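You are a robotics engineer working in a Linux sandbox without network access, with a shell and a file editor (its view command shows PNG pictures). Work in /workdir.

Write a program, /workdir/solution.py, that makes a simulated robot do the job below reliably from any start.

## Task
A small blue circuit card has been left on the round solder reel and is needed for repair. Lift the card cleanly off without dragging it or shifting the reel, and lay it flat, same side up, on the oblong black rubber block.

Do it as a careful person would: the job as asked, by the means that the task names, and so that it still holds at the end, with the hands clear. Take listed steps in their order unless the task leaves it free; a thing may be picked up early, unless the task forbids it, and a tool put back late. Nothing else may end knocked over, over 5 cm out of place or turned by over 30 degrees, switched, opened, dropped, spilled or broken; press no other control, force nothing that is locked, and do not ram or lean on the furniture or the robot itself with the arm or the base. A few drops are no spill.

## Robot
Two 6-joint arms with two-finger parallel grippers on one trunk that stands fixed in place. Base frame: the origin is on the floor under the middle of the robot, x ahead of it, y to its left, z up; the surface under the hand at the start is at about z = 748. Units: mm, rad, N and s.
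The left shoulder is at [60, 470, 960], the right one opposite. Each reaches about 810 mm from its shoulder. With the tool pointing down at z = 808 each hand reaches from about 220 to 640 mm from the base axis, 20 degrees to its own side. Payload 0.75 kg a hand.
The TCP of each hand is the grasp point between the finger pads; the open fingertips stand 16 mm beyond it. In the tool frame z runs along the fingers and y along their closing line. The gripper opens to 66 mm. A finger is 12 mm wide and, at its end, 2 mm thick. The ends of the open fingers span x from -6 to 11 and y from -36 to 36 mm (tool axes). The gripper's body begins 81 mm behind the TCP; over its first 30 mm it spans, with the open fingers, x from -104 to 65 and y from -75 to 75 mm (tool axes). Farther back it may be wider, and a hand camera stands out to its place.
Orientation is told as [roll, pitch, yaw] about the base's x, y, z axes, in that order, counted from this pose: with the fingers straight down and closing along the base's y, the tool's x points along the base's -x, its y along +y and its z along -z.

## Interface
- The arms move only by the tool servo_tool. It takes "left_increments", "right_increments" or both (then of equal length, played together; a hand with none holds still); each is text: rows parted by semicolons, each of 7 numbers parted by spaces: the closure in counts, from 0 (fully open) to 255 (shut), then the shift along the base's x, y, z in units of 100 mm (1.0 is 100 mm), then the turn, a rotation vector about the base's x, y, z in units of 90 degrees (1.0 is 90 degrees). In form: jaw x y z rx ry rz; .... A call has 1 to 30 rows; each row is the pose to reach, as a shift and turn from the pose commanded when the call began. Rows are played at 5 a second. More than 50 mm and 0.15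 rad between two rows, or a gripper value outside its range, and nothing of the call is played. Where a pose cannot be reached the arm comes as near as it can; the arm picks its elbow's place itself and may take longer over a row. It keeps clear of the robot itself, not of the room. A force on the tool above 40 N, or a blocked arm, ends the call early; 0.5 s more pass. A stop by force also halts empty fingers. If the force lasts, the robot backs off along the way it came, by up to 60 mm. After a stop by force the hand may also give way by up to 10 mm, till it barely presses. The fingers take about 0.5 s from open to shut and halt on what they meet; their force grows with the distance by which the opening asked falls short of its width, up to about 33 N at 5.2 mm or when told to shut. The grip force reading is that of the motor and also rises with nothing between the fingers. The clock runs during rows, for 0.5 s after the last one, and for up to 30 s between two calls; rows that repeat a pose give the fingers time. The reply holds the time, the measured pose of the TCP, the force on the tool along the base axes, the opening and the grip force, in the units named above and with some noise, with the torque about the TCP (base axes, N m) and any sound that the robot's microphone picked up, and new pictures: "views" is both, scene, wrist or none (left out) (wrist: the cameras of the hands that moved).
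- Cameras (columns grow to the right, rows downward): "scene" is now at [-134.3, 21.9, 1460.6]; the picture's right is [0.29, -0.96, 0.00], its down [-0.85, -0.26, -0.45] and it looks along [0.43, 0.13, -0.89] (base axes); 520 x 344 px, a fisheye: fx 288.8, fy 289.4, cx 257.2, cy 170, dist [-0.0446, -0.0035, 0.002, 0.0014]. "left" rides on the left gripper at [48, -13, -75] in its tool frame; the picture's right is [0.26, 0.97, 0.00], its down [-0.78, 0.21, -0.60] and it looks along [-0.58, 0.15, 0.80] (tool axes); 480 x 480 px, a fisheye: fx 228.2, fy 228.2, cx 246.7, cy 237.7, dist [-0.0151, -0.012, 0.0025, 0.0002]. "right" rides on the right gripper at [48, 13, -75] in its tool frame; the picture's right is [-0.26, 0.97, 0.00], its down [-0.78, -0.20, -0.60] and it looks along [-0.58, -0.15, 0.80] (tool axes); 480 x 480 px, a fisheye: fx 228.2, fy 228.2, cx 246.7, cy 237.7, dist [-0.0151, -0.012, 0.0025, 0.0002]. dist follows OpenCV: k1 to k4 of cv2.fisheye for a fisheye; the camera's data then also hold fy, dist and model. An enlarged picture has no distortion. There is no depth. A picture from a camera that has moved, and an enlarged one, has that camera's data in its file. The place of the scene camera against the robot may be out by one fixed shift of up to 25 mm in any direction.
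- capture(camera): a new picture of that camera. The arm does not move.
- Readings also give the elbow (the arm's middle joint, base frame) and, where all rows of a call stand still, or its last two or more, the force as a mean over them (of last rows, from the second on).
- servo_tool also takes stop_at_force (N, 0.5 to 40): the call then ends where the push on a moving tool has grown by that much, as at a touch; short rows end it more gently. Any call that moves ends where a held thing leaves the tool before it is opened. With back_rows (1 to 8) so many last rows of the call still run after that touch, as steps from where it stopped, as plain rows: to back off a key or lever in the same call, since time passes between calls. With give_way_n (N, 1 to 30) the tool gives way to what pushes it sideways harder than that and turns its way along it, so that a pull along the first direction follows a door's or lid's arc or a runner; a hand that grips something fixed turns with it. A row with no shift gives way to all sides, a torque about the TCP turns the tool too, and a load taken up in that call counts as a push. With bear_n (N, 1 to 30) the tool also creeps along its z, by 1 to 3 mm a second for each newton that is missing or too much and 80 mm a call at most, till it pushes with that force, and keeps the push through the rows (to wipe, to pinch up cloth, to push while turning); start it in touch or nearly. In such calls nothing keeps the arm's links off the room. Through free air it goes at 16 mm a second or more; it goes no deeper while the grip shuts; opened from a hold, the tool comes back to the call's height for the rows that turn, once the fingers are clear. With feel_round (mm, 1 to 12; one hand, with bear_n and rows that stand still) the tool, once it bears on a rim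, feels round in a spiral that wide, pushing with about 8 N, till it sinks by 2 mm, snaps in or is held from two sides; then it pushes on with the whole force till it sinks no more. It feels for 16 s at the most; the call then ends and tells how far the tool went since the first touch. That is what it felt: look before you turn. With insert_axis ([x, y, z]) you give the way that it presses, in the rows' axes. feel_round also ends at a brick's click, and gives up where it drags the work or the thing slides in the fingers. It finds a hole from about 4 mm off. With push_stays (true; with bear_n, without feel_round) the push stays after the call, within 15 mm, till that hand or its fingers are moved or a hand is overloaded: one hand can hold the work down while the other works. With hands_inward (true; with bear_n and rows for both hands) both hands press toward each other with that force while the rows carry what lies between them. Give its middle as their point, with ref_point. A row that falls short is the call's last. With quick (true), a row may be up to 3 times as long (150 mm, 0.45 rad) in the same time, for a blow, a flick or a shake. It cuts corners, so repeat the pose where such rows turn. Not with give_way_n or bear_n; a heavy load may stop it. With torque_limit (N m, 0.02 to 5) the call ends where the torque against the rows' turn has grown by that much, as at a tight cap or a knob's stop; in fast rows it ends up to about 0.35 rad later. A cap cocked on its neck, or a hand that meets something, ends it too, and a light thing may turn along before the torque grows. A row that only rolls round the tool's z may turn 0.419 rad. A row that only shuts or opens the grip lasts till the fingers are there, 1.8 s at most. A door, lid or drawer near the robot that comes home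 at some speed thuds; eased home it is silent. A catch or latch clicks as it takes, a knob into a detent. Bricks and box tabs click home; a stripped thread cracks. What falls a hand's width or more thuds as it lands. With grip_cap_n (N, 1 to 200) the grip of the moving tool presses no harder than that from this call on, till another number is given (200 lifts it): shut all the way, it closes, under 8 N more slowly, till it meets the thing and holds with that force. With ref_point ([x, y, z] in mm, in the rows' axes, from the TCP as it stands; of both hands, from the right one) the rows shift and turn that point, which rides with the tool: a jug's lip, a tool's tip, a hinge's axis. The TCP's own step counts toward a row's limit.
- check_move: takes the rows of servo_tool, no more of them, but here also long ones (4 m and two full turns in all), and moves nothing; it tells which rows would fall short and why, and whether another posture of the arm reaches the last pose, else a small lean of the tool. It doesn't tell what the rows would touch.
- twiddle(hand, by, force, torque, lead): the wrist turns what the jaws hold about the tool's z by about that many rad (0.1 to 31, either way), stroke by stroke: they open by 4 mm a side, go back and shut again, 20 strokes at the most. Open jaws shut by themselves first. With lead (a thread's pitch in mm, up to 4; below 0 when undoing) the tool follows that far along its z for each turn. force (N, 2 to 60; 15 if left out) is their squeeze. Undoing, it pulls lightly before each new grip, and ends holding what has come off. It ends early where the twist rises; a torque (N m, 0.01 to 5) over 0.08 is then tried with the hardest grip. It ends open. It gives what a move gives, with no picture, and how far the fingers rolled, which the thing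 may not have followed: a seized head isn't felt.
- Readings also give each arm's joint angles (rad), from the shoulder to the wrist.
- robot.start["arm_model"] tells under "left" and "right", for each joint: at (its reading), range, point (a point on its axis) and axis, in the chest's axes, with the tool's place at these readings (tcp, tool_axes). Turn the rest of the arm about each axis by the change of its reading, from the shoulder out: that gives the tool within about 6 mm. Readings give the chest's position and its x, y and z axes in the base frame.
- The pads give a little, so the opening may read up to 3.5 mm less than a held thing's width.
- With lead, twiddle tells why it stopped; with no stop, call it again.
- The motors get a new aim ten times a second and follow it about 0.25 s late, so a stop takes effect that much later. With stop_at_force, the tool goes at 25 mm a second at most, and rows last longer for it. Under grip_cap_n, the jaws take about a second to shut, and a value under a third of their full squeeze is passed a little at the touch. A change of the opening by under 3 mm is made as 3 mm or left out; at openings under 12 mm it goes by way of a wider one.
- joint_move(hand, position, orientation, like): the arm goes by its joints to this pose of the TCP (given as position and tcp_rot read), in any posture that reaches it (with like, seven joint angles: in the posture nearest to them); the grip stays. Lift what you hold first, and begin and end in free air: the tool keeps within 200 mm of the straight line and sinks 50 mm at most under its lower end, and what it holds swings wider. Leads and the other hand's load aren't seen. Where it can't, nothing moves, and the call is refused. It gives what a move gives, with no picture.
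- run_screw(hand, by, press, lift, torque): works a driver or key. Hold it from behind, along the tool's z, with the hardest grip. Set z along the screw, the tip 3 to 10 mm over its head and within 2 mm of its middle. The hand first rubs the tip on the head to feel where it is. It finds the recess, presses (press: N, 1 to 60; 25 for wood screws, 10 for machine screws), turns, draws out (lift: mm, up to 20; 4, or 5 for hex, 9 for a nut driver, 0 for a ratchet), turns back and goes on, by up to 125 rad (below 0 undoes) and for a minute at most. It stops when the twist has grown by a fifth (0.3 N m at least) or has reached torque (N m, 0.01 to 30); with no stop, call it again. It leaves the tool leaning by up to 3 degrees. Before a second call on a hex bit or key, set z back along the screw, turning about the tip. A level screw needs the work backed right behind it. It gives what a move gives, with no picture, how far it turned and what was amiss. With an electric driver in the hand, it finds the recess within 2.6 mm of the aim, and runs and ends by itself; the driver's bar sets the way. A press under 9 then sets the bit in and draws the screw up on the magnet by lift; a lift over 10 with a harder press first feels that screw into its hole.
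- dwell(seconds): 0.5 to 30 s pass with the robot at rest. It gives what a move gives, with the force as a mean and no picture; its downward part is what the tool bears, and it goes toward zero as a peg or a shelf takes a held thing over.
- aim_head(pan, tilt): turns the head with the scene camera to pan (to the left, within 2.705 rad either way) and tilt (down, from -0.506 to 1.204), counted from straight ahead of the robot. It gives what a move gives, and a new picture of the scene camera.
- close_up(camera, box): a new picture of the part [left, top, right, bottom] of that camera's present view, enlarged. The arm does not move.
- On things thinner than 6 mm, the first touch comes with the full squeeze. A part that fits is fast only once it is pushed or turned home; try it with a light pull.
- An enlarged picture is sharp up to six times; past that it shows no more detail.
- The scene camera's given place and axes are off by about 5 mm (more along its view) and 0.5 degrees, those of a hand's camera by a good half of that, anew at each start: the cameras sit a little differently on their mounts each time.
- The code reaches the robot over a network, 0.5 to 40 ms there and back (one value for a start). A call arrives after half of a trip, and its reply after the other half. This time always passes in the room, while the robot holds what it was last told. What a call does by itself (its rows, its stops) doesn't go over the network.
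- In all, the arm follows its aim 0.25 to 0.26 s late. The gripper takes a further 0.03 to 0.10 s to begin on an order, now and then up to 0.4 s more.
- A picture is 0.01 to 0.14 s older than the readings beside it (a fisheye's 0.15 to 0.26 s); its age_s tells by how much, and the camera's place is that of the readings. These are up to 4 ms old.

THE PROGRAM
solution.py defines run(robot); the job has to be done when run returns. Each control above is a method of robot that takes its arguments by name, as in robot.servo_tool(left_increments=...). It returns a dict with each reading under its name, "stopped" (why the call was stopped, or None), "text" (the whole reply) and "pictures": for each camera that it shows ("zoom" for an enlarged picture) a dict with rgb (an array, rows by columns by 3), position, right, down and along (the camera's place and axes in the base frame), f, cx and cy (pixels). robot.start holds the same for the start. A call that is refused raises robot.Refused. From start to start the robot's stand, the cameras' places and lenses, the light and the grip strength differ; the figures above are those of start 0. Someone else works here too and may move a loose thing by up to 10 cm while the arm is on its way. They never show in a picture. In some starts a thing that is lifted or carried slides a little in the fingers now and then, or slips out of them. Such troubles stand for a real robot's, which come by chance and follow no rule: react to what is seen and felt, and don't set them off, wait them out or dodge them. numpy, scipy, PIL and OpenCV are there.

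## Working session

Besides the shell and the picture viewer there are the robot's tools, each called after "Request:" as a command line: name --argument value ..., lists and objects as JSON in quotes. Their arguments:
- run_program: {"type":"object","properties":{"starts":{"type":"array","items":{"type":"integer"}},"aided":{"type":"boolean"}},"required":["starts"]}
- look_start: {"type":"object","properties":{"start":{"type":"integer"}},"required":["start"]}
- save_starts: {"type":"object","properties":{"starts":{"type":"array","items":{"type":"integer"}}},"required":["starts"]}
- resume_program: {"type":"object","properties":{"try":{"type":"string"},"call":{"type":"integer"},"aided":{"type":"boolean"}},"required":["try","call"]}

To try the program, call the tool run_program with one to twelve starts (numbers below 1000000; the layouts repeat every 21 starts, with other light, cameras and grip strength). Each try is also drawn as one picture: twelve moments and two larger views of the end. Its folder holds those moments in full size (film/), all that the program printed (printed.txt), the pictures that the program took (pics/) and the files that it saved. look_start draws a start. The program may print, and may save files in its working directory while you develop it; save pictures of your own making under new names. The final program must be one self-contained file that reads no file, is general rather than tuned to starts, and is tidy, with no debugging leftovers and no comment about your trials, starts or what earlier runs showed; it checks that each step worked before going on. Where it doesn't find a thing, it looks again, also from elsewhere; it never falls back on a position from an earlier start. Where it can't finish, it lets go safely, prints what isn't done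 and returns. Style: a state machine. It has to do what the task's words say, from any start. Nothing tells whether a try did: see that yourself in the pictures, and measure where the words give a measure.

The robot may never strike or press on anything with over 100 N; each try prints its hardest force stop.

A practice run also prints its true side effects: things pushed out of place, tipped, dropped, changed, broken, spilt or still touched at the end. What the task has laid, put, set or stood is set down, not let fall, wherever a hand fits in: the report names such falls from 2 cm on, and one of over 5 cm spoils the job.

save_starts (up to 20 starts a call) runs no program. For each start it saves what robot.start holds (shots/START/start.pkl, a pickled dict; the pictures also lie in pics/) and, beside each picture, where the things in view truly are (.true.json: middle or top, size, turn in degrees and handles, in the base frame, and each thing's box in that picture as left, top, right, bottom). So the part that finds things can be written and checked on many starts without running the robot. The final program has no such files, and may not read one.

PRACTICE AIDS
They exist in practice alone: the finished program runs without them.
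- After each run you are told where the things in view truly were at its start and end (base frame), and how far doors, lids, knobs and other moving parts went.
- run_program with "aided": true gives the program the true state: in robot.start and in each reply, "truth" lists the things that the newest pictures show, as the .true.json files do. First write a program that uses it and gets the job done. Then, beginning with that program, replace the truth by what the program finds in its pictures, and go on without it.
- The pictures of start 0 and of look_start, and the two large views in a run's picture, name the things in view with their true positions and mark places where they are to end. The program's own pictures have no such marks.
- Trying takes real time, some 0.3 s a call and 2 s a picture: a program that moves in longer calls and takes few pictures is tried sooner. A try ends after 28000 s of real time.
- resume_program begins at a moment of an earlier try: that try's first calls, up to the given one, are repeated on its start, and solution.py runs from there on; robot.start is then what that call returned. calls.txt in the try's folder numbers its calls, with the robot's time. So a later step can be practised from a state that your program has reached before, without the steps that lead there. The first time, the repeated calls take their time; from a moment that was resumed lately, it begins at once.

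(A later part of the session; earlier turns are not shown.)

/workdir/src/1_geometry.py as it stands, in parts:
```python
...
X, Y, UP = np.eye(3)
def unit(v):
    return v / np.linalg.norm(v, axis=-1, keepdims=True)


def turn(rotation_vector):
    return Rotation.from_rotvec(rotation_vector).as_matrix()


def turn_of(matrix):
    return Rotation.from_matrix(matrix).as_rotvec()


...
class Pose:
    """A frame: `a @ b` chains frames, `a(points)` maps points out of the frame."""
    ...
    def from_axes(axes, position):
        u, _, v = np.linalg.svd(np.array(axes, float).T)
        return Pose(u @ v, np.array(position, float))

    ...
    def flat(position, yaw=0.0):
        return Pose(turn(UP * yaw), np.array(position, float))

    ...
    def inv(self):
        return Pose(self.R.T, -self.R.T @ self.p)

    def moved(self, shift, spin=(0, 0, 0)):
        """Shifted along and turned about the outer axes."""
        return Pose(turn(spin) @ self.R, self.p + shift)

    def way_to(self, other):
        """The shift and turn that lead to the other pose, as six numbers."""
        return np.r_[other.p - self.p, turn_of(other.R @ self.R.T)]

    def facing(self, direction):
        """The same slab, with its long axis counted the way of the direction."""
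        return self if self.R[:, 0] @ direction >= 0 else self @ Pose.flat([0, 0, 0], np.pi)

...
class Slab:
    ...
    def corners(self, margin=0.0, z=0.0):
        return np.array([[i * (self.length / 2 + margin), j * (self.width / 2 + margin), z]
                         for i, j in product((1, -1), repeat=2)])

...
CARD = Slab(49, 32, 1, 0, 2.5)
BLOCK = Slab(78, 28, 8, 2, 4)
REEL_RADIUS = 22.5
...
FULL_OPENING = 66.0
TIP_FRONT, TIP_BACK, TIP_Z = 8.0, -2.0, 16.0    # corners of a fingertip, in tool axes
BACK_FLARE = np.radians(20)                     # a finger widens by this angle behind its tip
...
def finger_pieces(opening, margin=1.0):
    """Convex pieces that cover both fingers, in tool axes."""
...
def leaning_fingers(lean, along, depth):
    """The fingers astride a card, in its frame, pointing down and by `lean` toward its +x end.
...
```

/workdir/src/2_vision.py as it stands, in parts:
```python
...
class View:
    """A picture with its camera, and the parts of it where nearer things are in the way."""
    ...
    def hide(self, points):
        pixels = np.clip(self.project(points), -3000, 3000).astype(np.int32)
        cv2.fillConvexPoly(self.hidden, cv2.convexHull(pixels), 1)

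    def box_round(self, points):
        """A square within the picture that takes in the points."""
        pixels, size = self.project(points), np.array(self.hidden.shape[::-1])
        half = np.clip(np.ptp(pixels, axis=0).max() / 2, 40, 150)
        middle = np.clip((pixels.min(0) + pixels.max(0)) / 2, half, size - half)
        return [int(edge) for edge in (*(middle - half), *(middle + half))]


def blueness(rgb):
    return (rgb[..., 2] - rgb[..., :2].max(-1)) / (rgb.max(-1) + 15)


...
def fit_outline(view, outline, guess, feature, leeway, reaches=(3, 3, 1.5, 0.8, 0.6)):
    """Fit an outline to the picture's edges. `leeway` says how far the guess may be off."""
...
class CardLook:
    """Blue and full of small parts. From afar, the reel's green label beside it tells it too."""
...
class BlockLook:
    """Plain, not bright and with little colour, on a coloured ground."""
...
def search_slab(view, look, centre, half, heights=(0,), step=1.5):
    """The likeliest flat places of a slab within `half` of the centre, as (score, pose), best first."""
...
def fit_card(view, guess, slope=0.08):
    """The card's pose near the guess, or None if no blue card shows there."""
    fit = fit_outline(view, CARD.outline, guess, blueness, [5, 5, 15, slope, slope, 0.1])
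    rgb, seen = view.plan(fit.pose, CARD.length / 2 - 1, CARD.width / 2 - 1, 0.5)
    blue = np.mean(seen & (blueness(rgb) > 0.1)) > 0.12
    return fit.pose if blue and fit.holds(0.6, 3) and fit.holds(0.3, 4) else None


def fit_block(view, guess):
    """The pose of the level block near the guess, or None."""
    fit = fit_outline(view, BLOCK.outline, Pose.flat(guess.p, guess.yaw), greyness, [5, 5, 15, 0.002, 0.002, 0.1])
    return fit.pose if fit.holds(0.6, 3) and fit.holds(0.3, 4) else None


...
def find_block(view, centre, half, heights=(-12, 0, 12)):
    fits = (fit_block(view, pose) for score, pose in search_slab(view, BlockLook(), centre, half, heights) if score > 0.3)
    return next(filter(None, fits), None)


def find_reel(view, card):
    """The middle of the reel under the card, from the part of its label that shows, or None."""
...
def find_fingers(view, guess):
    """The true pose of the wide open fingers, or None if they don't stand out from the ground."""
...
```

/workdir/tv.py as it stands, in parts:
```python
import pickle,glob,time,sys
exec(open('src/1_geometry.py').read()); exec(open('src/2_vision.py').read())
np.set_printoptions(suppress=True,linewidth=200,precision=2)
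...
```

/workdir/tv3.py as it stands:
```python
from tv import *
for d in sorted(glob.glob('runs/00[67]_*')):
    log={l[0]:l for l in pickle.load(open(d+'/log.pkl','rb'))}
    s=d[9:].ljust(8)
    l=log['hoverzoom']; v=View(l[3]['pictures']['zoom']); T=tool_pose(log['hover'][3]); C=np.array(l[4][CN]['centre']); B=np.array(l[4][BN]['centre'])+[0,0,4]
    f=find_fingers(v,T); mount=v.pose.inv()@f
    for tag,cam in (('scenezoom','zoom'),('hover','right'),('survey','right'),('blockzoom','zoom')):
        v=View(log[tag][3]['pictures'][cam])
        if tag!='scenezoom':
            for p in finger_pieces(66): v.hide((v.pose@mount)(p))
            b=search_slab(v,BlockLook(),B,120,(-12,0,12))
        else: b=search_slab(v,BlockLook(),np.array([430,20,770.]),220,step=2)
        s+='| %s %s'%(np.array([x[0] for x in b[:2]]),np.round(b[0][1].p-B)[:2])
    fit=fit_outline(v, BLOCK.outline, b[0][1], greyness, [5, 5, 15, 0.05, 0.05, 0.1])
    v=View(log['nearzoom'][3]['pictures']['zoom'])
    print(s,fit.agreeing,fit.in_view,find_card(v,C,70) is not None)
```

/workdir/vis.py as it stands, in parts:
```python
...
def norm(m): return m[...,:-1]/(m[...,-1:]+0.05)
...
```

View /workdir/v/a.png

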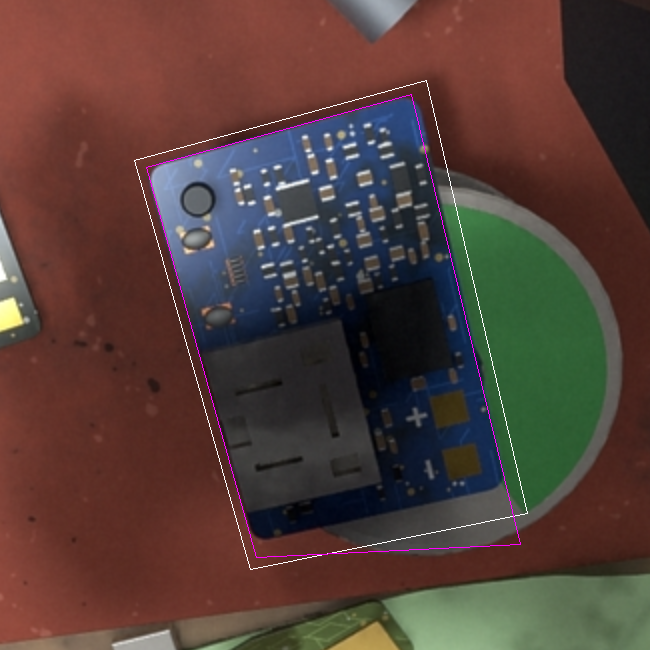

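```bash
cd /workdir && python3 - <<'EOF'
s=open('src/2_vision.py').read()
s=s.replace('''    fit = fit_outline(view, CARD.outline, guess, blueness, [5, 5, 15, slope, slope, 0.1])
''','''    fit = fit_outline(view, CARD.outline, guess, lambda rgb: np.maximum(blueness(rgb), -0.15),
                      [5, 5, 15, slope, slope, 0.1])
''')
open('src/2_vision.py','w').write(s)
EOF
cat > src/3_arm.py <<'EOF'
# ----------------------------------------------------------------------------------------- arm

HAND, IDLE_HAND = "right", "left"
FINGERS_DOWN = np.diag([-1.0, 1.0, -1.0])
TURN_WEIGHT = np.array([1, 1, 1, 40, 40, 40])    # a turn counts as the shift it gives at 40 mm


class Halted(Exception):
    """The robot ended a move early."""


def rows_text(closure, ways):
    return "; ".join(f"{closure} " + " ".join(f"{value:.5f}" for value in (*way[:3] / 100, *way[3:] / (np.pi / 2)))
                     for way in ways)


class Kinematics:
    """The chain of the six working joints, from the robot's own description."""
    LIMIT_MARGIN = 0.06
    LEAST_ELBOW_BEND = 0.42

    def __init__(self, start):
        model = start["arm_model"][HAND]
        chest = Pose.from_axes(start["chest axes"], start["chest position"])
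        self.joints = [i for i, (low, high) in enumerate(model["range"]) if high > low]
        self.zero, points, axes, limits = (np.array(model[key], float)[self.joints]
                                           for key in ("at", "point", "axis", "range"))
        self.points, self.axes = chest(points), unit(axes @ chest.R.T)
        self.tool = chest @ Pose.from_axes(model["tool_axes"], model["tcp"])
        self.low, self.high = limits[:, 0] + self.LIMIT_MARGIN, limits[:, 1] - self.LIMIT_MARGIN
        self.low[2] = self.LEAST_ELBOW_BEND
        self.shoulder = self.points[1]

    def forward(self, angles):
        """The tool's pose and Jacobian."""
        link, axes, points = Pose.flat([0, 0, 0]), [], []
        for axis, point, angle in zip(self.axes, self.points, angles - self.zero):
            axes.append(link.R @ axis)
            points.append(link(point))
            rotation = turn(axis * angle)
            link = link @ Pose(rotation, point - rotation @ point)
        tool = link @ self.tool
        return tool, np.hstack([np.cross(axes, tool.p - np.array(points)), axes]).T

    def inverse(self, goal, angles):
        """The joint angles for a tool pose, sought from the given ones, or None."""
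        for _ in range(25):
            tool, jacobian = self.forward(angles)
            change = np.linalg.lstsq(jacobian, tool.way_to(goal), rcond=None)[0]
            angles = angles + change / max(1, abs(change).max() / 0.3)
            angles[2] = max(angles[2], 0.1)
            if abs(change).max() < 1e-5:
                return angles
        return None


class Arm:
    """Moves the soft arm by its joints.

    A joint stands still until its command leads it by enough to overcome friction. That lead is
    learnt for each joint and direction, added while the joint moves, and taken back at rest.
    """
    PLAY = np.array([2.5, 19, 5, 3, 3.5, 3]) / 1000      # about half of each joint's dead band
    SCATTER = np.array([1.5, 4, 4, 2, 2, 2]) / 1000      # how exactly each joint can be set
    SHOULDER = 1

    def __init__(self, robot):
        self.robot, self.chain = robot, Kinematics(robot.start)
        self.closure = 0
        self.read(robot.start)
        self.command = self.angles.copy()
        self.lead_up, self.lead_down = self.PLAY.copy(), -self.PLAY

    def read(self, reply):
        """Take in a reply. The position is read more finely than the angles, so it refines them."""
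        angles = np.array(reply[f"{HAND}_joint angles"])[self.chain.joints]
        tool, jacobian = self.chain.forward(angles)
        self.angles = angles + np.linalg.pinv(jacobian[:3]) @ (reply[f"{HAND}_position"] - tool.p)
        self.tool, self.jacobian = self.chain.forward(self.angles)
        self.opening = reply[f"{HAND}_opening"]
        self.reply = reply

    def lead(self, directions=0):
        return (self.lead_up + self.lead_down + directions * (self.lead_up - self.lead_down)) / 2

    def play(self, commands, **options):
        """Send joint commands as rows, with more rows between where the steps are too long."""
        rows, last = [], self.command
        for command in commands:
            way = self.chain.forward(last)[0].way_to(self.chain.forward(command)[0])
            count = int(max(np.linalg.norm(way[:3]) / 45, np.linalg.norm(way[3:]) / 0.14)) + 1
            rows += list(np.linspace(last, command, count + 1)[1:])
            last = command
        for first in range(0, len(rows), 30):
            origin, batch = self.chain.forward(self.command)[0], rows[first:first + 30]
            text = rows_text(self.closure, [origin.way_to(self.chain.forward(row)[0]) for row in batch])
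            self.read(self.robot.servo_tool(**{f"{HAND}_increments": text}, **options))
            if self.reply["stopped"]:
                self.command = self.angles + self.lead()
                raise Halted(self.reply["stopped"])
            self.command = batch[-1]

    def follow(self, path):
        """Run through joint angles, and learn from what each moved joint falls short by."""
        steps = np.diff([self.angles, *path], axis=0)
        directions = np.sign(steps) * (abs(steps) > 1e-4)
        commands = [angles + self.lead(direction) for angles, direction in zip(path, directions)]
        self.play([self.angles + self.lead(directions[0]), *commands, *[commands[-1]] * 3, path[-1] + self.lead()])
        shortfall, last = path[-1] - self.angles, directions[-1]
        self.lead_up += shortfall * (last > 0)
        self.lead_down += shortfall * (last < 0)
        band = np.clip(self.lead_up - self.lead_down, 1.2 * self.PLAY, 3 * self.PLAY)
        self.lead_down = np.where(last > 0, self.lead_up - band, self.lead_down)
        self.lead_up = np.where(last < 0, self.lead_down + band, self.lead_up)

    def reaches(self, tool):
        angles = self.chain.inverse(tool, self.angles)
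        return angles is not None and bool(np.all((self.chain.low < angles) & (angles < self.chain.high)))

    def within_reach(self, tool):
        """The pose, drawn level toward the shoulder as far as is needed."""
        inward = unit((self.chain.shoulder - tool.p) * [1, 1, 0])
        nearer = (tool.moved(inward * distance) for distance in range(0, 300, 6))
        return next(filter(self.reaches, nearer), self.tool)

    def go(self, tool, step=25):
        """Move the tool along a straight line, by `step` mm a row."""
        way, path = self.tool.way_to(tool), [self.angles]
        count = int(max(np.linalg.norm(way[:3]) / step, np.linalg.norm(way[3:]) / 0.1)) + 1
        for share in np.arange(1, count + 1) / count:
            angles = self.chain.inverse(self.tool.moved(way[:3] * share, way[3:] * share), path[-1])
            if angles is None:
                raise Halted("the pose is out of reach")
            path.append(angles)
        self.follow(path[1:])

    def nudge(self, tool):
        """Make a small move with only those joints that help more than their stick-slip harms."""
        wanted, effect = self.tool.way_to(tool) * TURN_WEIGHT, self.jacobian * TURN_WEIGHT[:, None]

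        def plan(used):
            change = np.linalg.lstsq(effect * used, wanted, rcond=None)[0] * used
            return np.sum((effect @ change - wanted) ** 2) + np.sum((effect * used * self.SCATTER) ** 2), change

        plans = [plan(np.array(used)) for used in product((0, 1), repeat=6) if any(used)]
        change = min(plans, key=lambda entry: entry[0])[1]
        count = int(np.linalg.norm(wanted) / 3) + 1
        self.follow([self.angles + change * (k + 1) / count for k in range(count)])

    def raise_by_shoulder(self, height):
        """Lift with one joint alone, so that no other can set off first and push sideways."""
        change = np.eye(6)[self.SHOULDER] * height / self.jacobian[2, self.SHOULDER]
        self.follow([self.angles + change * share for share in (1 / 3, 2 / 3, 1)])

    def set_jaws(self, opening, **options):
        self.closure = round(255 * (1 - opening / FULL_OPENING))
        self.play([self.command] * 2, **options)


class Hand(Arm):
    """The arm with its wrist camera, and what that has shown of the hand's true pose."""

    def __init__(self, robot):
        super().__init__(robot)
        self.lens = View(robot.start["pictures"][HAND])
        self.camera = self.tool.inv() @ self.lens.pose    # the camera, in the tool's frame as read
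        self.mount = self.camera.inv()                    # the fingers, in the camera's frame
        self.tilt = Pose.flat([0, 0, 0])                  # how the hand is truly turned against its reading
        self.calibrated = False

    @property
    def fingers(self):
        return self.tool @ self.tilt @ self.camera @ self.mount

    def tool_for(self, fingers):
        return fingers @ (self.tilt @ self.camera @ self.mount).inv()

    def look(self, points=None):
        """A wrist picture with the fingers masked: enlarged round the points, or the whole of it."""
        if points is None:
            view = View(self.robot.capture(camera=HAND)["pictures"][HAND])
        else:
            self.lens.pose = self.tool @ self.tilt @ self.camera
            view = View(self.robot.close_up(camera=HAND, box=self.lens.box_round(points))["pictures"]["zoom"])
        self.camera = self.tool.inv() @ view.pose
        view.pose = self.tool @ self.tilt @ self.camera
        for piece in finger_pieces(self.opening) if self.calibrated else ():
            view.hide(self.fingers(piece))
        return view

    def calibrate(self):
        """Measure where the wide open fingers are before the camera."""
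        view = self.look(self.fingers([[x, y, z] for x, y, z in product((-10, 20), (-48, 48), (0, 20))]))
        fingers = find_fingers(view, self.fingers)
        if fingers:
            self.mount, self.calibrated = view.pose.inv() @ fingers, True

    def level_by(self, view, thing):
        """Correct the hand's tilt, and the view, by a thing that lies level. Gives its corrected pose."""
        spin = turn(np.cross(thing.R[:, 2], UP))
        correction = Pose(spin, self.tool.p - spin @ self.tool.p)
        self.tilt = self.tool.inv() @ correction @ self.tool @ self.tilt
        view.pose = correction @ view.pose
        return correction @ thing


EOF
cat > src/4_job.py <<'EOF'
# ----------------------------------------------------------------------------------------- job

WORK_AREA = np.array([430.0, 20.0, 775.0])    # the middle of the bench top that the hand can reach
HEAD_VIEWS = ((0.0, 0.85), (0.25, 0.95), (-0.25, 0.75))
HIGH = 1120.0                                 # a height at which the hands are out of the way
VIEW_LEAN = np.radians(25)
LEANS = np.radians(np.arange(18, 32, 1.5))
GRIP_OPENING = 42.0
GRIP_FORCE = 10.0
GRIP_DEPTH = 4.0                              # of the fingertips below the card
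REEL_CLEARANCE = 2.2
CARRY_HEIGHT = 15.0


class State(Enum):
    SURVEY = auto()
    FIND_CARD = auto()
    APPROACH = auto()
    GRIP = auto()
    LIFT = auto()
    CARRY = auto()
    LOWER = auto()
    RELEASE = auto()
    VERIFY = auto()
    RECOVER = auto()
    GIVE_UP = auto()
    DONE = auto()


class Job:
    """One method for each state; each does its step, checks it and names the next state."""
    MOST_VISITS = 6

    def __init__(self, robot):
        self.robot, self.hand = robot, Hand(robot)
        self.visits = Counter()
        self.card = self.block = self.reel = None    # where they were last seen
        self.grip = None                             # the fingers, in the card's frame
        self.leads = []                              # places that may be the card, from the head camera

    def run(self):
        state = State.SURVEY
        while state is not State.DONE:
            self.visits[state] += 1
            if self.visits[state] > self.MOST_VISITS:
                state = State.GIVE_UP
            try:
                state = getattr(self, state.name.lower())()
            except Halted as reason:
                print(f"{state.name} was halted: {reason}")
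                state = State.RECOVER

    # -- helpers

    def outward(self, slab):
        return slab.facing(slab.p - self.hand.chain.shoulder)

    def hover(self, slab, height, step=25):
        """Bring the hand over a slab, as near to that as it reaches, to look down on it."""
        fingers = Pose.flat(slab.p + UP * height, slab.yaw) @ leaning_fingers(VIEW_LEAN, 18, 0)
        self.hand.go(self.hand.within_reach(self.hand.tool_for(fingers)), step)

    def rise(self, height, step=10):
        self.hand.go(self.hand.within_reach(self.hand.tool.moved(UP * height)), step)

    def see_card(self):
        """Measure the card anew near where it was. Gives the view, or None if it isn't there."""
        view = self.hand.look(self.card(CARD.corners(22)))
        card = fit_card(view, self.card) or find_card(view, self.card.p, 50)
        if card is None:
            return None
        self.card = self.outward(card)
        return view

    def goal_on_block(self, shift=0.0):
        return self.block @ Pose.flat([-shift, 0, CARD.thickness])

    def plan_grip(self):
        """The grip with the least lean that reaches both the card and its place on the block."""
        x, y, _ = self.card.inv()(self.reel)
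        rim = x + np.sqrt(max(REEL_RADIUS ** 2 - (CARD.width / 2 - abs(y)) ** 2, 0))
        for lean in LEANS:
            grip = leaning_fingers(lean, rim + REEL_CLEARANCE + GRIP_DEPTH * np.tan(lean + BACK_FLARE), GRIP_DEPTH)
            places = [self.card, self.card.moved(UP * CARRY_HEIGHT), self.goal_on_block().moved(UP * CARRY_HEIGHT),
                      self.goal_on_block()]
            if all(self.hand.reaches(self.hand.tool_for(place @ grip)) for place in places):
                break
        return grip

    # -- states

    def survey(self):
        hand = self.hand
        climb = HIGH - hand.reply[f"{IDLE_HAND}_position"][2]
        ways = [np.r_[UP * climb * k / 6, 0, 0, 0] for k in range(1, 7)]
        self.robot.servo_tool(**{f"{IDLE_HAND}_increments": rows_text(0, ways)})
        self.rise(HIGH - hand.tool.p[2], step=30)
        pan, tilt = HEAD_VIEWS[(self.visits[State.SURVEY] - 1) % len(HEAD_VIEWS)]
        scene = View(self.robot.aim_head(pan=pan, tilt=tilt)["pictures"]["scene"])
        box = scene.box_round(WORK_AREA + np.array([[-190, 0, 0], [190, 0, 0], [0, -200, 0], [0, 200, 0]]))
        view = View(self.robot.close_up(camera="scene", box=box)["pictures"]["zoom"])
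        cards = search_slab(view, CardLook(label_weight=0.5), WORK_AREA, 220, step=2)
        blocks = search_slab(view, BlockLook(), WORK_AREA - UP * 10, 220, step=2)
        self.leads = [self.outward(pose) for _, pose in cards]
        self.block = self.outward(blocks[0][1])
        return State.FIND_CARD

    def find_card(self):
        hand = self.hand
        lead = Pose.flat(self.leads.pop(0).p, np.pi / 2)
        self.hover(lead, HIGH - lead.p[2] - 60)
        self.hover(lead, 85)
        view = hand.look()
        self.card = search_slab(view, CardLook(), lead.p, 110, (-24, -12, 0, 12, 24))[0][1]
        if not self.see_card():
            return State.FIND_CARD if self.leads else State.SURVEY
        for height in (45, 35, 55):
            self.hover(self.card, height, step=15)
            if not hand.calibrated:
                hand.calibrate()
            if hand.calibrated:
                break
        view = self.see_card()
        self.card = hand.level_by(view, self.card)
        self.reel = find_reel(view, self.card)
        block = search_slab(hand.look(), BlockLook(), self.block.p, 110, (-12, 0, 12))[0][1]
        view = hand.look(block(BLOCK.corners(25)))
        self.block = self.outward(find_block(view, block.p, 60) or block)
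        return State.APPROACH

    def approach(self):
        hand = self.hand
        self.grip = self.plan_grip()
        hand.set_jaws(GRIP_OPENING)
        hand.go(hand.tool_for((self.card @ self.grip).moved(UP * 22)), step=10)
        for height, tolerance in ((9, [1.2, 1.0, 2.5]), (0, [1.0, 0.7, 1.2])):
            for _ in range(10):
                view = self.see_card()
                if not view:
                    return State.RECOVER
                self.card = hand.level_by(view, self.card)
                goal = (self.card @ self.grip).moved(UP * height)
                way = hand.fingers.way_to(goal)
                if np.all(abs(way[:3] @ self.card.R) < tolerance) and np.linalg.norm(way[3:]) < 0.025:
                    break
                hand.nudge(hand.tool_for(goal))
        return State.GRIP

    def grip_card(self):
        self.hand.set_jaws(0, grip_cap_n=GRIP_FORCE)
        if abs(self.hand.opening - CARD.width + 1) > 3.5 or not self.see_card():
            return State.RECOVER
        return State.LIFT

    def see_held(self):
        hand = self.hand
        self.card = hand.fingers @ self.grip.inv()
        view = self.see_card()
        if view:
            self.grip = self.card.inv() @ hand.fingers
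        return view

    def lift(self):
        hand = self.hand
        self.grip = self.card.inv() @ hand.fingers
        start = hand.tool
        for _ in range(8):
            if hand.tool.p[2] - start.p[2] > 2.5:
                break
            hand.raise_by_shoulder(4)
        hand.go(start.moved(UP * CARRY_HEIGHT), step=4)
        return State.CARRY if self.see_held() else State.RECOVER

    def carry(self):
        hand = self.hand
        over = self.goal_on_block().moved(UP * (self.card.p[2] - self.block.p[2]))
        aside = self.card.R[:, 1] * (self.card.R[:, 1] @ (over.p - self.card.p))
        hand.go(hand.within_reach(hand.tool.moved(aside / 2)), step=15)
        hand.go(hand.within_reach(hand.tool_for(over @ self.grip)), step=15)
        return State.LOWER

    def lower(self):
        hand = self.hand
        for height, tolerance in ((18, [4, 3, 4]), (8, [2.5, 0.8, 2]), (-0.5, [3, 1.5, 0.9])):
            for _ in range(10):
                self.card = hand.fingers @ self.grip.inv()
                view = hand.look(np.vstack([self.block(BLOCK.corners(15)), self.card(CARD.corners(8))]))
                card = fit_card(view, self.card)
                if not card:
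                    return State.RECOVER
                self.card, self.grip = card, card.inv() @ hand.fingers
                view.hide(card(CARD.corners(0.7)))
                block = fit_block(view, self.block) or find_block(view, self.block.p, 60)
                if not block:
                    return State.GIVE_UP
                self.block = self.outward(block)
                goal = self.goal_on_block().moved(UP * height)
                way = self.card.way_to(goal)
                if np.all(abs(way[:3] @ self.block.R) < tolerance) and np.linalg.norm(way[3:]) < 0.035:
                    break
                hand.nudge(hand.tool_for(goal @ self.grip))
        return State.RELEASE

    def release(self):
        hand = self.hand
        hand.set_jaws(GRIP_OPENING)
        start = hand.tool
        for _ in range(8):
            if hand.tool.p[2] - start.p[2] > 5:
                break
            hand.raise_by_shoulder(8)
        self.rise(30)
        return State.VERIFY

    def verify(self):
        self.see_card()
        self.rise(80, step=25)
        return State.DONE

    def recover(self):
        return State.GIVE_UP

    def give_up(self):
        print("Not done.")
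        return State.DONE


def run(robot):
    Job(robot).run()
EOF
sed -i 's/    GRIP = auto()/    GRIP_CARD = auto()/; s/return State.GRIP$/return State.GRIP_CARD/' src/4_job.py
cat > src/debug.py <<'EOF'


# ---- practice only
import pickle, time, traceback
np.set_printoptions(suppress=True, linewidth=200, precision=1, floatmode='fixed')
LOG, LINES, TRUTH = [], [], {}
def say(*a): LINES.append(' '.join(str(x) for x in a))
class Spy:
    def __init__(s, robot): s._r = robot; s.start = robot.start; s.Refused = robot.Refused; LOG.append(('start', {}, robot.start))
    def __getattr__(s, name):
        def call(**kw):
            r = getattr(s._r, name)(**kw); LOG.append((name, kw, r))
            for t in r.get('truth', []): TRUTH[t['name']] = t
            if r.get('stopped'): say('   STOPPED', name, r['stopped'])
            return r
        return call
def _wrap(cls, name, after):
    f = getattr(cls, name)
    def g(self, *a, **k):
        before = getattr(self, 'tool', None), getattr(self, 'angles', None)
        r = f(self, *a, **k); after(self, r, before, *a); return r
    setattr(cls, name, g)
def _truth():
    return ' '.join('%s %s y%s t%s' % (n[:4], TRUTH[n]['centre'], TRUTH[n]['yaw'], TRUTH[n]['tilt']) for n in ('blue spare phone board', 'solder reel', 'black hard rubber block') if n in TRUTH)
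_wrap(Arm, 'follow', lambda s, r, b, path: say('   %d t=%.1f want' % (len(LOG) - 1, s.reply['t']), b[0].way_to(s.chain.forward(path[-1])[0])[:3], 'got', b[0].way_to(s.tool)[:3], 'dq', np.round((path[-1] - b[1]) * 1e3).astype(int), 'err', np.round((path[-1] - s.angles) * 1e3).astype(int), 'F%.0f' % np.linalg.norm(s.reply['right_force']), 'op', s.opening))
_wrap(Hand, 'level_by', lambda s, r, b, v, t: say('      level %.2f tilt' % np.degrees(t.slope), np.degrees(turn_of(s.tilt.R))))
_wrap(Hand, 'calibrate', lambda s, r, b: say('      calibrated', s.calibrated, (s.camera @ s.mount).p))
_nudge = Arm.nudge
def _n(s, tool):
    w = s.tool.way_to(tool); say('      nudge', w[:3], np.degrees(w[3:]), _truth()); _nudge(s, tool)
Arm.nudge = _n
def _state(name):
    f = getattr(Job, name)
    def g(s):
        say(name.upper()); r = f(s); h = s.hand
        d = lambda P: '-' if P is None else '%s y%.1f s%.1f' % (P.p, np.degrees(P.yaw), np.degrees(P.slope))
        say('  ->', r.name, 'card', d(s.card), 'block', d(s.block), 'q', np.round(h.angles, 2).tolist(), 'op', h.opening, h.reply['right_grasp_force'], '|', _truth())
        if s.card is not None and name in ('approach', 'grip_card', 'lift', 'lower'):
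            g_ = s.card.inv() @ h.fingers
            say('     cornerB in card', g_([TIP_BACK, 0, TIP_Z]), 'lean %.1f' % np.degrees(np.arctan2(g_.R[0, 2], -g_.R[2, 2])), 'yaxis', np.degrees(g_.R[::2, 1]), 'card in block', s.block.inv()(s.card.p) if s.block else '')
        return r
    setattr(Job, name, g)
for _s in State:
    if _s is not State.DONE: _state(_s.name.lower())
def run(robot):
    try:
        Job(Spy(robot)).run()
    except Exception:
        say(traceback.format_exc()); print(traceback.format_exc()[-600:])
    finally:
        open('trace.txt', 'w').write('\n'.join(LINES) + '\n')
        pickle.dump(LOG, open('log.pkl', 'wb'))
EOF
cat > build.sh <<'EOF'
#!/bin/bash
cd /workdir
cat src/1_geometry.py src/2_vision.py src/3_arm.py src/4_job.py > final.py
if [ "$1" = final ]; then cp final.py solution.py; else cat final.py src/debug.py $1 > solution.py; fi
python3 -m py_compile solution.py && wc -l solution.py
EOF
chmod +x build.sh; ./build.sh; python3 tv3.py | cut -c1-8,150-
```

```text
919 solution.py
start1  
start2  
start10 
start11 
start12 
start3  
start4  
start5  
start6  
start7  
start8  
start9  
```

Request:
run_program --starts '[0]' --aided true

```text
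start 0: the program ran to its end; ended at 53 s after 46 calls; force stops 0; side effects: spare board is still touched; picture: runs/008_start0/film.png
truly, at the start (base frame, mm): blue spare phone board middle [478.0, -15.0, 788.0], turned -92.0 degrees; black hard rubber block middle [385.0, 75.0, 766.0], turned -80.0 degrees; solder reel middle [487.0, -24.0, 775.0], turned -90.0 degrees; zoom knob middle [395.0, 265.0, 947.0], turned to 60.0 degrees (shut 0.0, open 240.0); microscope head middle [426.0, 260.0, 939.0], slid to -0.5 (shut -20.0, open 30.0); ring lamp dial middle [378.0, 267.0, 866.0], turned to 0.0 degrees (shut 0.0, open 180.0); gold screwdriver middle [423.0, -139.0, 767.0], turned -9.0 degrees; small phone display middle [394.0, -128.0, 761.0], turned -136.0 degrees; syringe plunger middle [450.0, -148.0, 780.0], slid to 0.0 (shut 0.0, open 45.0); steel tweezers leaf middle [373.0, -45.0, 767.0], turned to -0.0 degrees (shut 0.0, open 4.0); steel tweezers middle [380.0, -36.0, 767.0], turned 77.0 degrees; hot-air gun middle [428.0, 139.0, 789.0], turned -61.0 degrees; narrow charging board middle [405.0, -76.0, 762.0], turned -171.0 degrees; grey rubber boot middle [412.0, -158.0, 762.0], turned -115.0 degrees; cream paper strip middle [421.0, -104.0, 760.0], its own corners [[408.0, -99.0, 760.0], [408.0, -109.0, 760.0], [434.0, -109.0, 760.0], [434.0, -99.0, 760.0]], 100% lying open; paper scrap middle [449.0, -128.0, 760.0], its own corners [[433.0, -117.0, 760.0], [431.0, -134.0, 760.0], [465.0, -138.0, 760.0], [467.0, -121.0, 760.0]], 100% lying open
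truly, at the end (base frame, mm): blue spare phone board middle [382.0, 72.0, 808.0], turned -78.0 degrees; black hard rubber block middle [385.0, 75.0, 766.0], turned -80.0 degrees; solder reel middle [487.0, -24.0, 775.0], turned -90.0 degrees; burnt charging port middle [408.0, 24.0, 765.0], turned -89.0 degrees; hot-air gun middle [428.0, 138.0, 789.0], turned -61.0 degrees; red silicone mat middle [450.0, 52.0, 761.0], turned -90.0 degrees; phone board middle [421.0, 14.0, 764.0], turned -89.0 degrees; steel tweezers leaf middle [373.0, -45.0, 767.0], turned to -0.0 degrees (shut 0.0, open 4.0); steel tweezers middle [380.0, -36.0, 767.0], turned 77.0 degrees; small shield can middle [435.0, -66.0, 761.0], turned -90.0 degrees; narrow charging board middle [405.0, -76.0, 762.0], turned -171.0 degrees; ring lamp dial middle [378.0, 267.0, 866.0], turned to 0.0 degrees (shut 0.0, open 180.0); scrap microphone board middle [451.0, -78.0, 763.0], turned -162.0 degrees; cream paper strip middle [421.0, -104.0, 760.0], its own corners [[408.0, -99.0, 760.0], [408.0, -109.0, 760.0], [434.0, -109.0, 760.0], [434.0, -99.0, 760.0]], 100% lying open; zoom knob middle [395.0, 265.0, 947.0], turned to 60.0 degrees (shut 0.0, open 240.0); green wiping cloth middle [475.0, -94.0, 764.0], its own corners [[436.0, -66.0, 762.0], [437.0, -124.0, 763.0], [511.0, -121.0, 768.0], [514.0, -68.0, 768.0]], 93% lying open
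truly, parts that move: zoom knob turns from 0 (shut) to 240 (open) degrees: 60 at the start, 60 to 60 on the way, 60 at the end; microscope head slides from -20 (shut) to 30 (open) mm: -0.5 at the start, -0.5 to -0.5 on the way, -0.5 at the end; ring lamp dial turns from 0 (shut) to 180 (open) degrees: 0 at the start, 0 to 0 on the way, 0 at the end; syringe plunger slides from 0 (shut) to 45 (open) mm: 0 at the start, 0 to 0 on the way, 0 at the end; steel tweezers leaf turns from 0 (shut) to 4 (open) degrees: -0 at the start, -0 to -0 on the way, -0 at the end; focus knob turns from -200 (shut) to 300 (open) degrees: -4.9 at the start, -4.9 to -4.9 on the way, -4.9 at the end
Not done.
```

```bash
cd /workdir && cut -c1-260 runs/008_start0/trace.txt
```

```text
SURVEY
   2 t=3.9 want [-0.0 -0.0 77.8] got [ 2.4  3.4 72.9] dq [   0   73 -379    0  306    0] err [ -1 -24  21   1  -8   0] F12 op 66.0
  -> FIND_CARD card - block [390.4  81.1 765.0] y102.0 s0.0 q [0.91, 0.42, 0.79, -0.0, 1.95, 0.91] op 66.0 0.1 | blue [477.0, -14.0, 788.0] y-92.0 t0 sold [487.0, -24.0, 775.0] y-90.0 t0 blac [385.0, 75.0, 766.0] y-80.0 t0
FIND_CARD
   5 t=10.7 want [116.3  68.9 -40.8] got [117.6  70.3 -56.1] dq [-196  295 -305  326 -316 1449] err [-10 -51  53  28 -39 -26] F32 op 66.0
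   6 t=13.9 want [  39.4   42.8 -184.7] got [  38.3   39.4 -170.1] dq [   2  213  234   46 -463 -162] err [  0  59 -68   4  33   0] F22 op 66.0
   9 t=16.9 want [-12.7   6.4 -42.4] got [-13.4   6.7 -40.2] dq [ 22  26  90  12 -98  -6] err [ -2   9 -11   2   7   1] F17 op 66.0
      calibrated True [-1.1  0.5  2.8]
      level 2.71 tilt [ 1.5 -2.1  0.7]
  -> APPROACH card [477.9 -12.3 787.8] y88.8 s0.0 block [382.3  76.3 765.0] y102.0 s0.0 q [0.75, 0.94, 0.84, 0.35, 1.08, 2.22] op 66.0 0.0 | blue [477.0, -14.0, 788.0] y-92.0 t0 sold [487.0, -24.0, 775.0] y-90.0 t0 blac [385.0, 75.0, 766.0] y-80.0 t0
APPROACH
   15 t=21.2 want [ -3.0  -1.9 -26.4] got [ -3.4  -4.2 -28.7] dq [  27   52  -35 -101   16   60] err [  3   2 -11  -3   3  -1] F28 op 42.0
      level 0.48 tilt [ 1.1 -2.1  0.6]
      nudge [  0.7   2.6 -11.0] [0.1 0.1 0.2] blue [477.0, -14.0, 788.0] y-92.0 t0 sold [487.0, -24.0, 775.0] y-90.0 t0 blac [385.0, 75.0, 766.0] y-80.0 t0
   17 t=23.6 want [  0.5   2.0 -10.9] got [  0.0   1.2 -11.0] dq [  0   0  43  17 -67 -20] err [ 0 -1  3  5 -8 -7] F17 op 42.0
      level 0.21 tilt [ 1.1 -1.9  0.6]
      level 0.08 tilt [ 1.2 -1.9  0.6]
      nudge [ 0.5  1.2 -8.6] [-1.0  0.5  0.5] blue [477.0, -14.0, 788.0] y-92.0 t0 sold [487.0, -24.0, 775.0] y-90.0 t0 blac [385.0, 75.0, 766.0] y-80.0 t0
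   20 t=25.8 want [ 0.3  0.7 -8.4] got [ 0.1  0.8 -9.7] dq [  0   0  33  11 -50 -19] err [ 0 -1 -2  0  3 -2] F6 op 42.0
      level 0.53 tilt [ 1.6 -1.6  0.8]
      nudge [ 1.1 -0.1  0.8] [-2.1  0.9  0.6] blue [477.0, -14.0, 788.0] y-92.0 t0 sold [487.0, -24.0, 775.0] y-90.0 t0 blac [385.0, 75.0, 766.0] y-80.0 t0
   22 t=27.6 want [ 0.9 -0.1  0.0] got [ 1.6 -0.2  0.2] dq [ 0  0  0 -4 -4 -3] err [ 0  1 -1  2  3  6] F24 op 42.0
      level 0.38 tilt [ 1.3 -1.9  0.6]
      nudge [-0.7  0.6  0.9] [-1.8  1.7 -0.0] blue [477.0, -14.0, 788.0] y-92.0 t0 sold [487.0, -24.0, 775.0] y-90.0 t0 blac [385.0, 75.0, 766.0] y-80.0 t0
   24 t=29.4 want [-0.6  0.8  0.3] got [-1.0  0.9  0.2] dq [0 0 0 6 0 7] err [ 0  1 -2 -3  1  2] F3 op 42.0
      level 0.12 tilt [ 1.2 -1.8  0.6]
      nudge [ 0.1 -0.5  0.6] [-2.2  1.5  0.4] blue [477.0, -14.0, 788.0] y-92.0 t0 sold [487.0, -24.0, 775.0] y-90.0 t0 blac [385.0, 75.0, 766.0] y-80.0 t0
   26 t=31.1 want [-0.1 -0.5 -0.2] got [0.0 0.0 0.1] dq [ 0  0  0 -2  2  0] err [ 0  0  0 -2  2  0] F6 op 42.0
      level 0.06 tilt [ 1.3 -1.8  0.6]
      nudge [ 0.1 -0.4  0.4] [-2.2  1.4  0.4] blue [477.0, -14.0, 788.0] y-92.0 t0 sold [487.0, -24.0, 775.0] y-90.0 t0 blac [385.0, 75.0, 766.0] y-80.0 t0
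   28 t=32.9 want [ 0.2 -0.3 -0.1] got [ 0.1 -0.0  0.4] dq [ 0  0  0 -2  0  0] err [ 0  1  0 -2  0  0] F4 op 42.0
      level 0.03 tilt [ 1.3 -1.8  0.6]
      nudge [-0.0 -0.5  0.0] [-2.2  1.5  0.4] blue [477.0, -14.0, 788.0] y-92.0 t0 sold [487.0, -24.0, 775.0] y-90.0 t0 blac [385.0, 75.0, 766.0] y-80.0 t0
   30 t=34.7 want [-0.2 -0.7 -0.3] got [ 0.6 -0.9  0.1] dq [ 0  0  0 -3  3  2] err [ 0  0  2  4  0 -2] F18 op 42.0
      level 0.32 tilt [ 1.5 -2.0  0.7]
      nudge [-0.1  1.3  0.4] [-1.7  1.3  0.3] blue [477.0, -14.0, 788.0] y-92.0 t0 sold [487.0, -24.0, 775.0] y-90.0 t0 blac [385.0, 75.0, 766.0] y-80.0 t0
   32 t=36.4 want [-0.2  1.0  0.4] got [-0.0  0.7  0.6] dq [ 0  0  0  6 -2  0] err [ 0  1  0  2  0 -2] F3 op 42.0
      level 0.23 tilt [ 1.4 -1.8  0.7]
      nudge [-0.5 -0.1 -0.5] [-2.2  1.3  0.7] blue [477.0, -14.0, 788.0] y-92.0 t0 sold [487.0, -24.0, 775.0] y-90.0 t0 blac [385.0, 75.0, 766.0] y-80.0 t0
   34 t=38.2 want [-0.7 -0.5 -0.3] got [-0.5 -0.3  0.1] dq [ 0  0  0  0  5 -5] err [0 0 0 0 1 2] F12 op 42.0
      level 0.14 tilt [ 1.3 -1.8  0.6]
      nudge [-0.3 -0.1 -0.6] [-2.1  1.4  0.3] blue [477.0, -14.0, 788.0] y-92.0 t0 sold [487.0, -24.0, 775.0] y-90.0 t0 blac [385.0, 75.0, 766.0] y-80.0 t0
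   36 t=40.0 want [-0.6 -0.4 -0.2] got [-1.2 -0.7  0.2] dq [0 0 0 0 4 3] err [ 0  1  0  0 -4 -7] F10 op 42.0
      level 0.15 tilt [ 1.4 -1.9  0.7]
      nudge [ 0.9  0.8 -0.8] [-1.8  0.9  0.7] blue [477.0, -14.0, 788.0] y-92.0 t0 sold [487.0, -24.0, 775.0] y-90.0 t0 blac [385.0, 75.0, 766.0] y-80.0 t0
   38 t=41.7 want [0.5 0.4 0.2] got [1.0 0.8 0.2] dq [ 0  0  0  0 -3 -7] err [ 0  0 -1 -1  4  5] F5 op 42.0
  -> GRIP_CARD card [477.9 -11.9 787.2] y88.7 s0.0 block [382.3  76.3 765.0] y102.0 s0.0 q [0.77, 0.98, 0.89, 0.28, 0.97, 2.24] op 42.0 0.0 | blue [477.0, -14.0, 788.0] y-92.0 t0 sold [487.0, -24.0, 775.0] y-90.0 t0 blac [385.0, 75.0, 766.0] y-80.0 t0
     cornerB in card [18.6 -0.6 -3.9] lean 20.0 yaxis [-0.2  1.3] card in block [-106.2  -75.2   22.2]
GRIP_CARD
  -> LIFT card [478.5 -11.9 790.8] y88.9 s0.6 block [382.3  76.3 765.0] y102.0 s0.0 q [0.77, 0.98, 0.88, 0.28, 0.99, 2.24] op 31.4 8.8 | blue [478.0, -14.0, 792.0] y-92.0 t1 sold [487.0, -24.0, 775.0] y-90.0 t0 blac [385.0, 75.0, 766.0] y-80.0 t0
     cornerB in card [18.4 -0.1 -3.7] lean 20.3 yaxis [-0.2  0.8] card in block [-106.3  -75.8   25.8]
LIFT
   41 t=45.6 want [0.7 0.7 4.0] got [ 1.3  1.7 11.1] dq [ 0 -6  0  0  0  0] err [ 0 11  1 -1 -4  0] F20 op 31.4
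   42 t=47.5 want [-1.3 -1.7  3.9] got [-1.4 -1.2  4.2] dq [ 0 -4 -9 -6 26 10] err [ 0 -1  3 -1 -2  0] F23 op 31.4
  -> CARRY card [478.8 -10.9 806.1] y88.8 s0.2 block [382.3  76.3 765.0] y102.0 s0.0 q [0.77, 0.96, 0.86, 0.27, 1.02, 2.25] op 31.4 9.7 | blue [478.0, -13.0, 807.0] y-92.0 t1 sold [487.0, -24.0, 775.0] y-90.0 t0 blac [385.0, 75.0, 766.0] y-80.0 t0
     cornerB in card [18.4 -0.1 -3.7] lean 20.1 yaxis [-0.2  1.0] card in block [-105.4  -76.3   41.1]
CARRY
   44 t=49.9 want [-49.1   1.0  -0.1] got [-49.5   1.2   1.2] dq [  65 -143  279    5 -148   28] err [-1  4 -3  1  2 -6] F4 op 31.4
   45 t=52.9 want [-50.3  85.5  -0.2] got [-50.9  84.9  -0.2] dq [ 139  226 -442   -6  236  -35] err [ 0  1 -1 -1 -3 18] F15 op 31.4
  -> LOWER card [478.8 -10.9 806.1] y88.8 s0.2 block [382.3  76.3 765.0] y102.0 s0.0 q [0.98, 1.04, 0.71, 0.27, 1.11, 2.23] op 31.4 9.0 | blue [382.0, 72.0, 808.0] y-78.0 t1 sold [487.0, -24.0, 775.0] y-90.0 t0 blac [385.0, 75.0, 766.0] y-80.0 t0
LOWER
  -> GIVE_UP card [382.0  75.7 807.3] y103.0 s0.6 block [382.3  76.3 765.0] y102.0 s0.0 q [0.98, 1.04, 0.71, 0.27, 1.11, 2.23] op 31.4 9.0 | blue [382.0, 72.0, 808.0] y-78.0 t1 sold [487.0, -24.0, 775.0] y-90.0 t0 blac [385.0, 75.0, 766.0] y-80.0 t0
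     cornerB in card [18.4 -0.0 -3.9] lean 19.9 yaxis [-0.2  0.7] card in block [-0.5  0.4 42.3]
GIVE_UP
  -> DONE card [382.0  75.7 807.3] y103.0 s0.6 block [382.3  76.3 765.0] y102.0 s0.0 q [0.98, 1.04, 0.71, 0.27, 1.11, 2.23] op 31.4 9.0 | blue [382.0, 72.0, 808.0] y-78.0 t1 sold [487.0, -24.0, 775.0] y-90.0 t0 blac [385.0, 75.0, 766.0] y-80.0 t0
```

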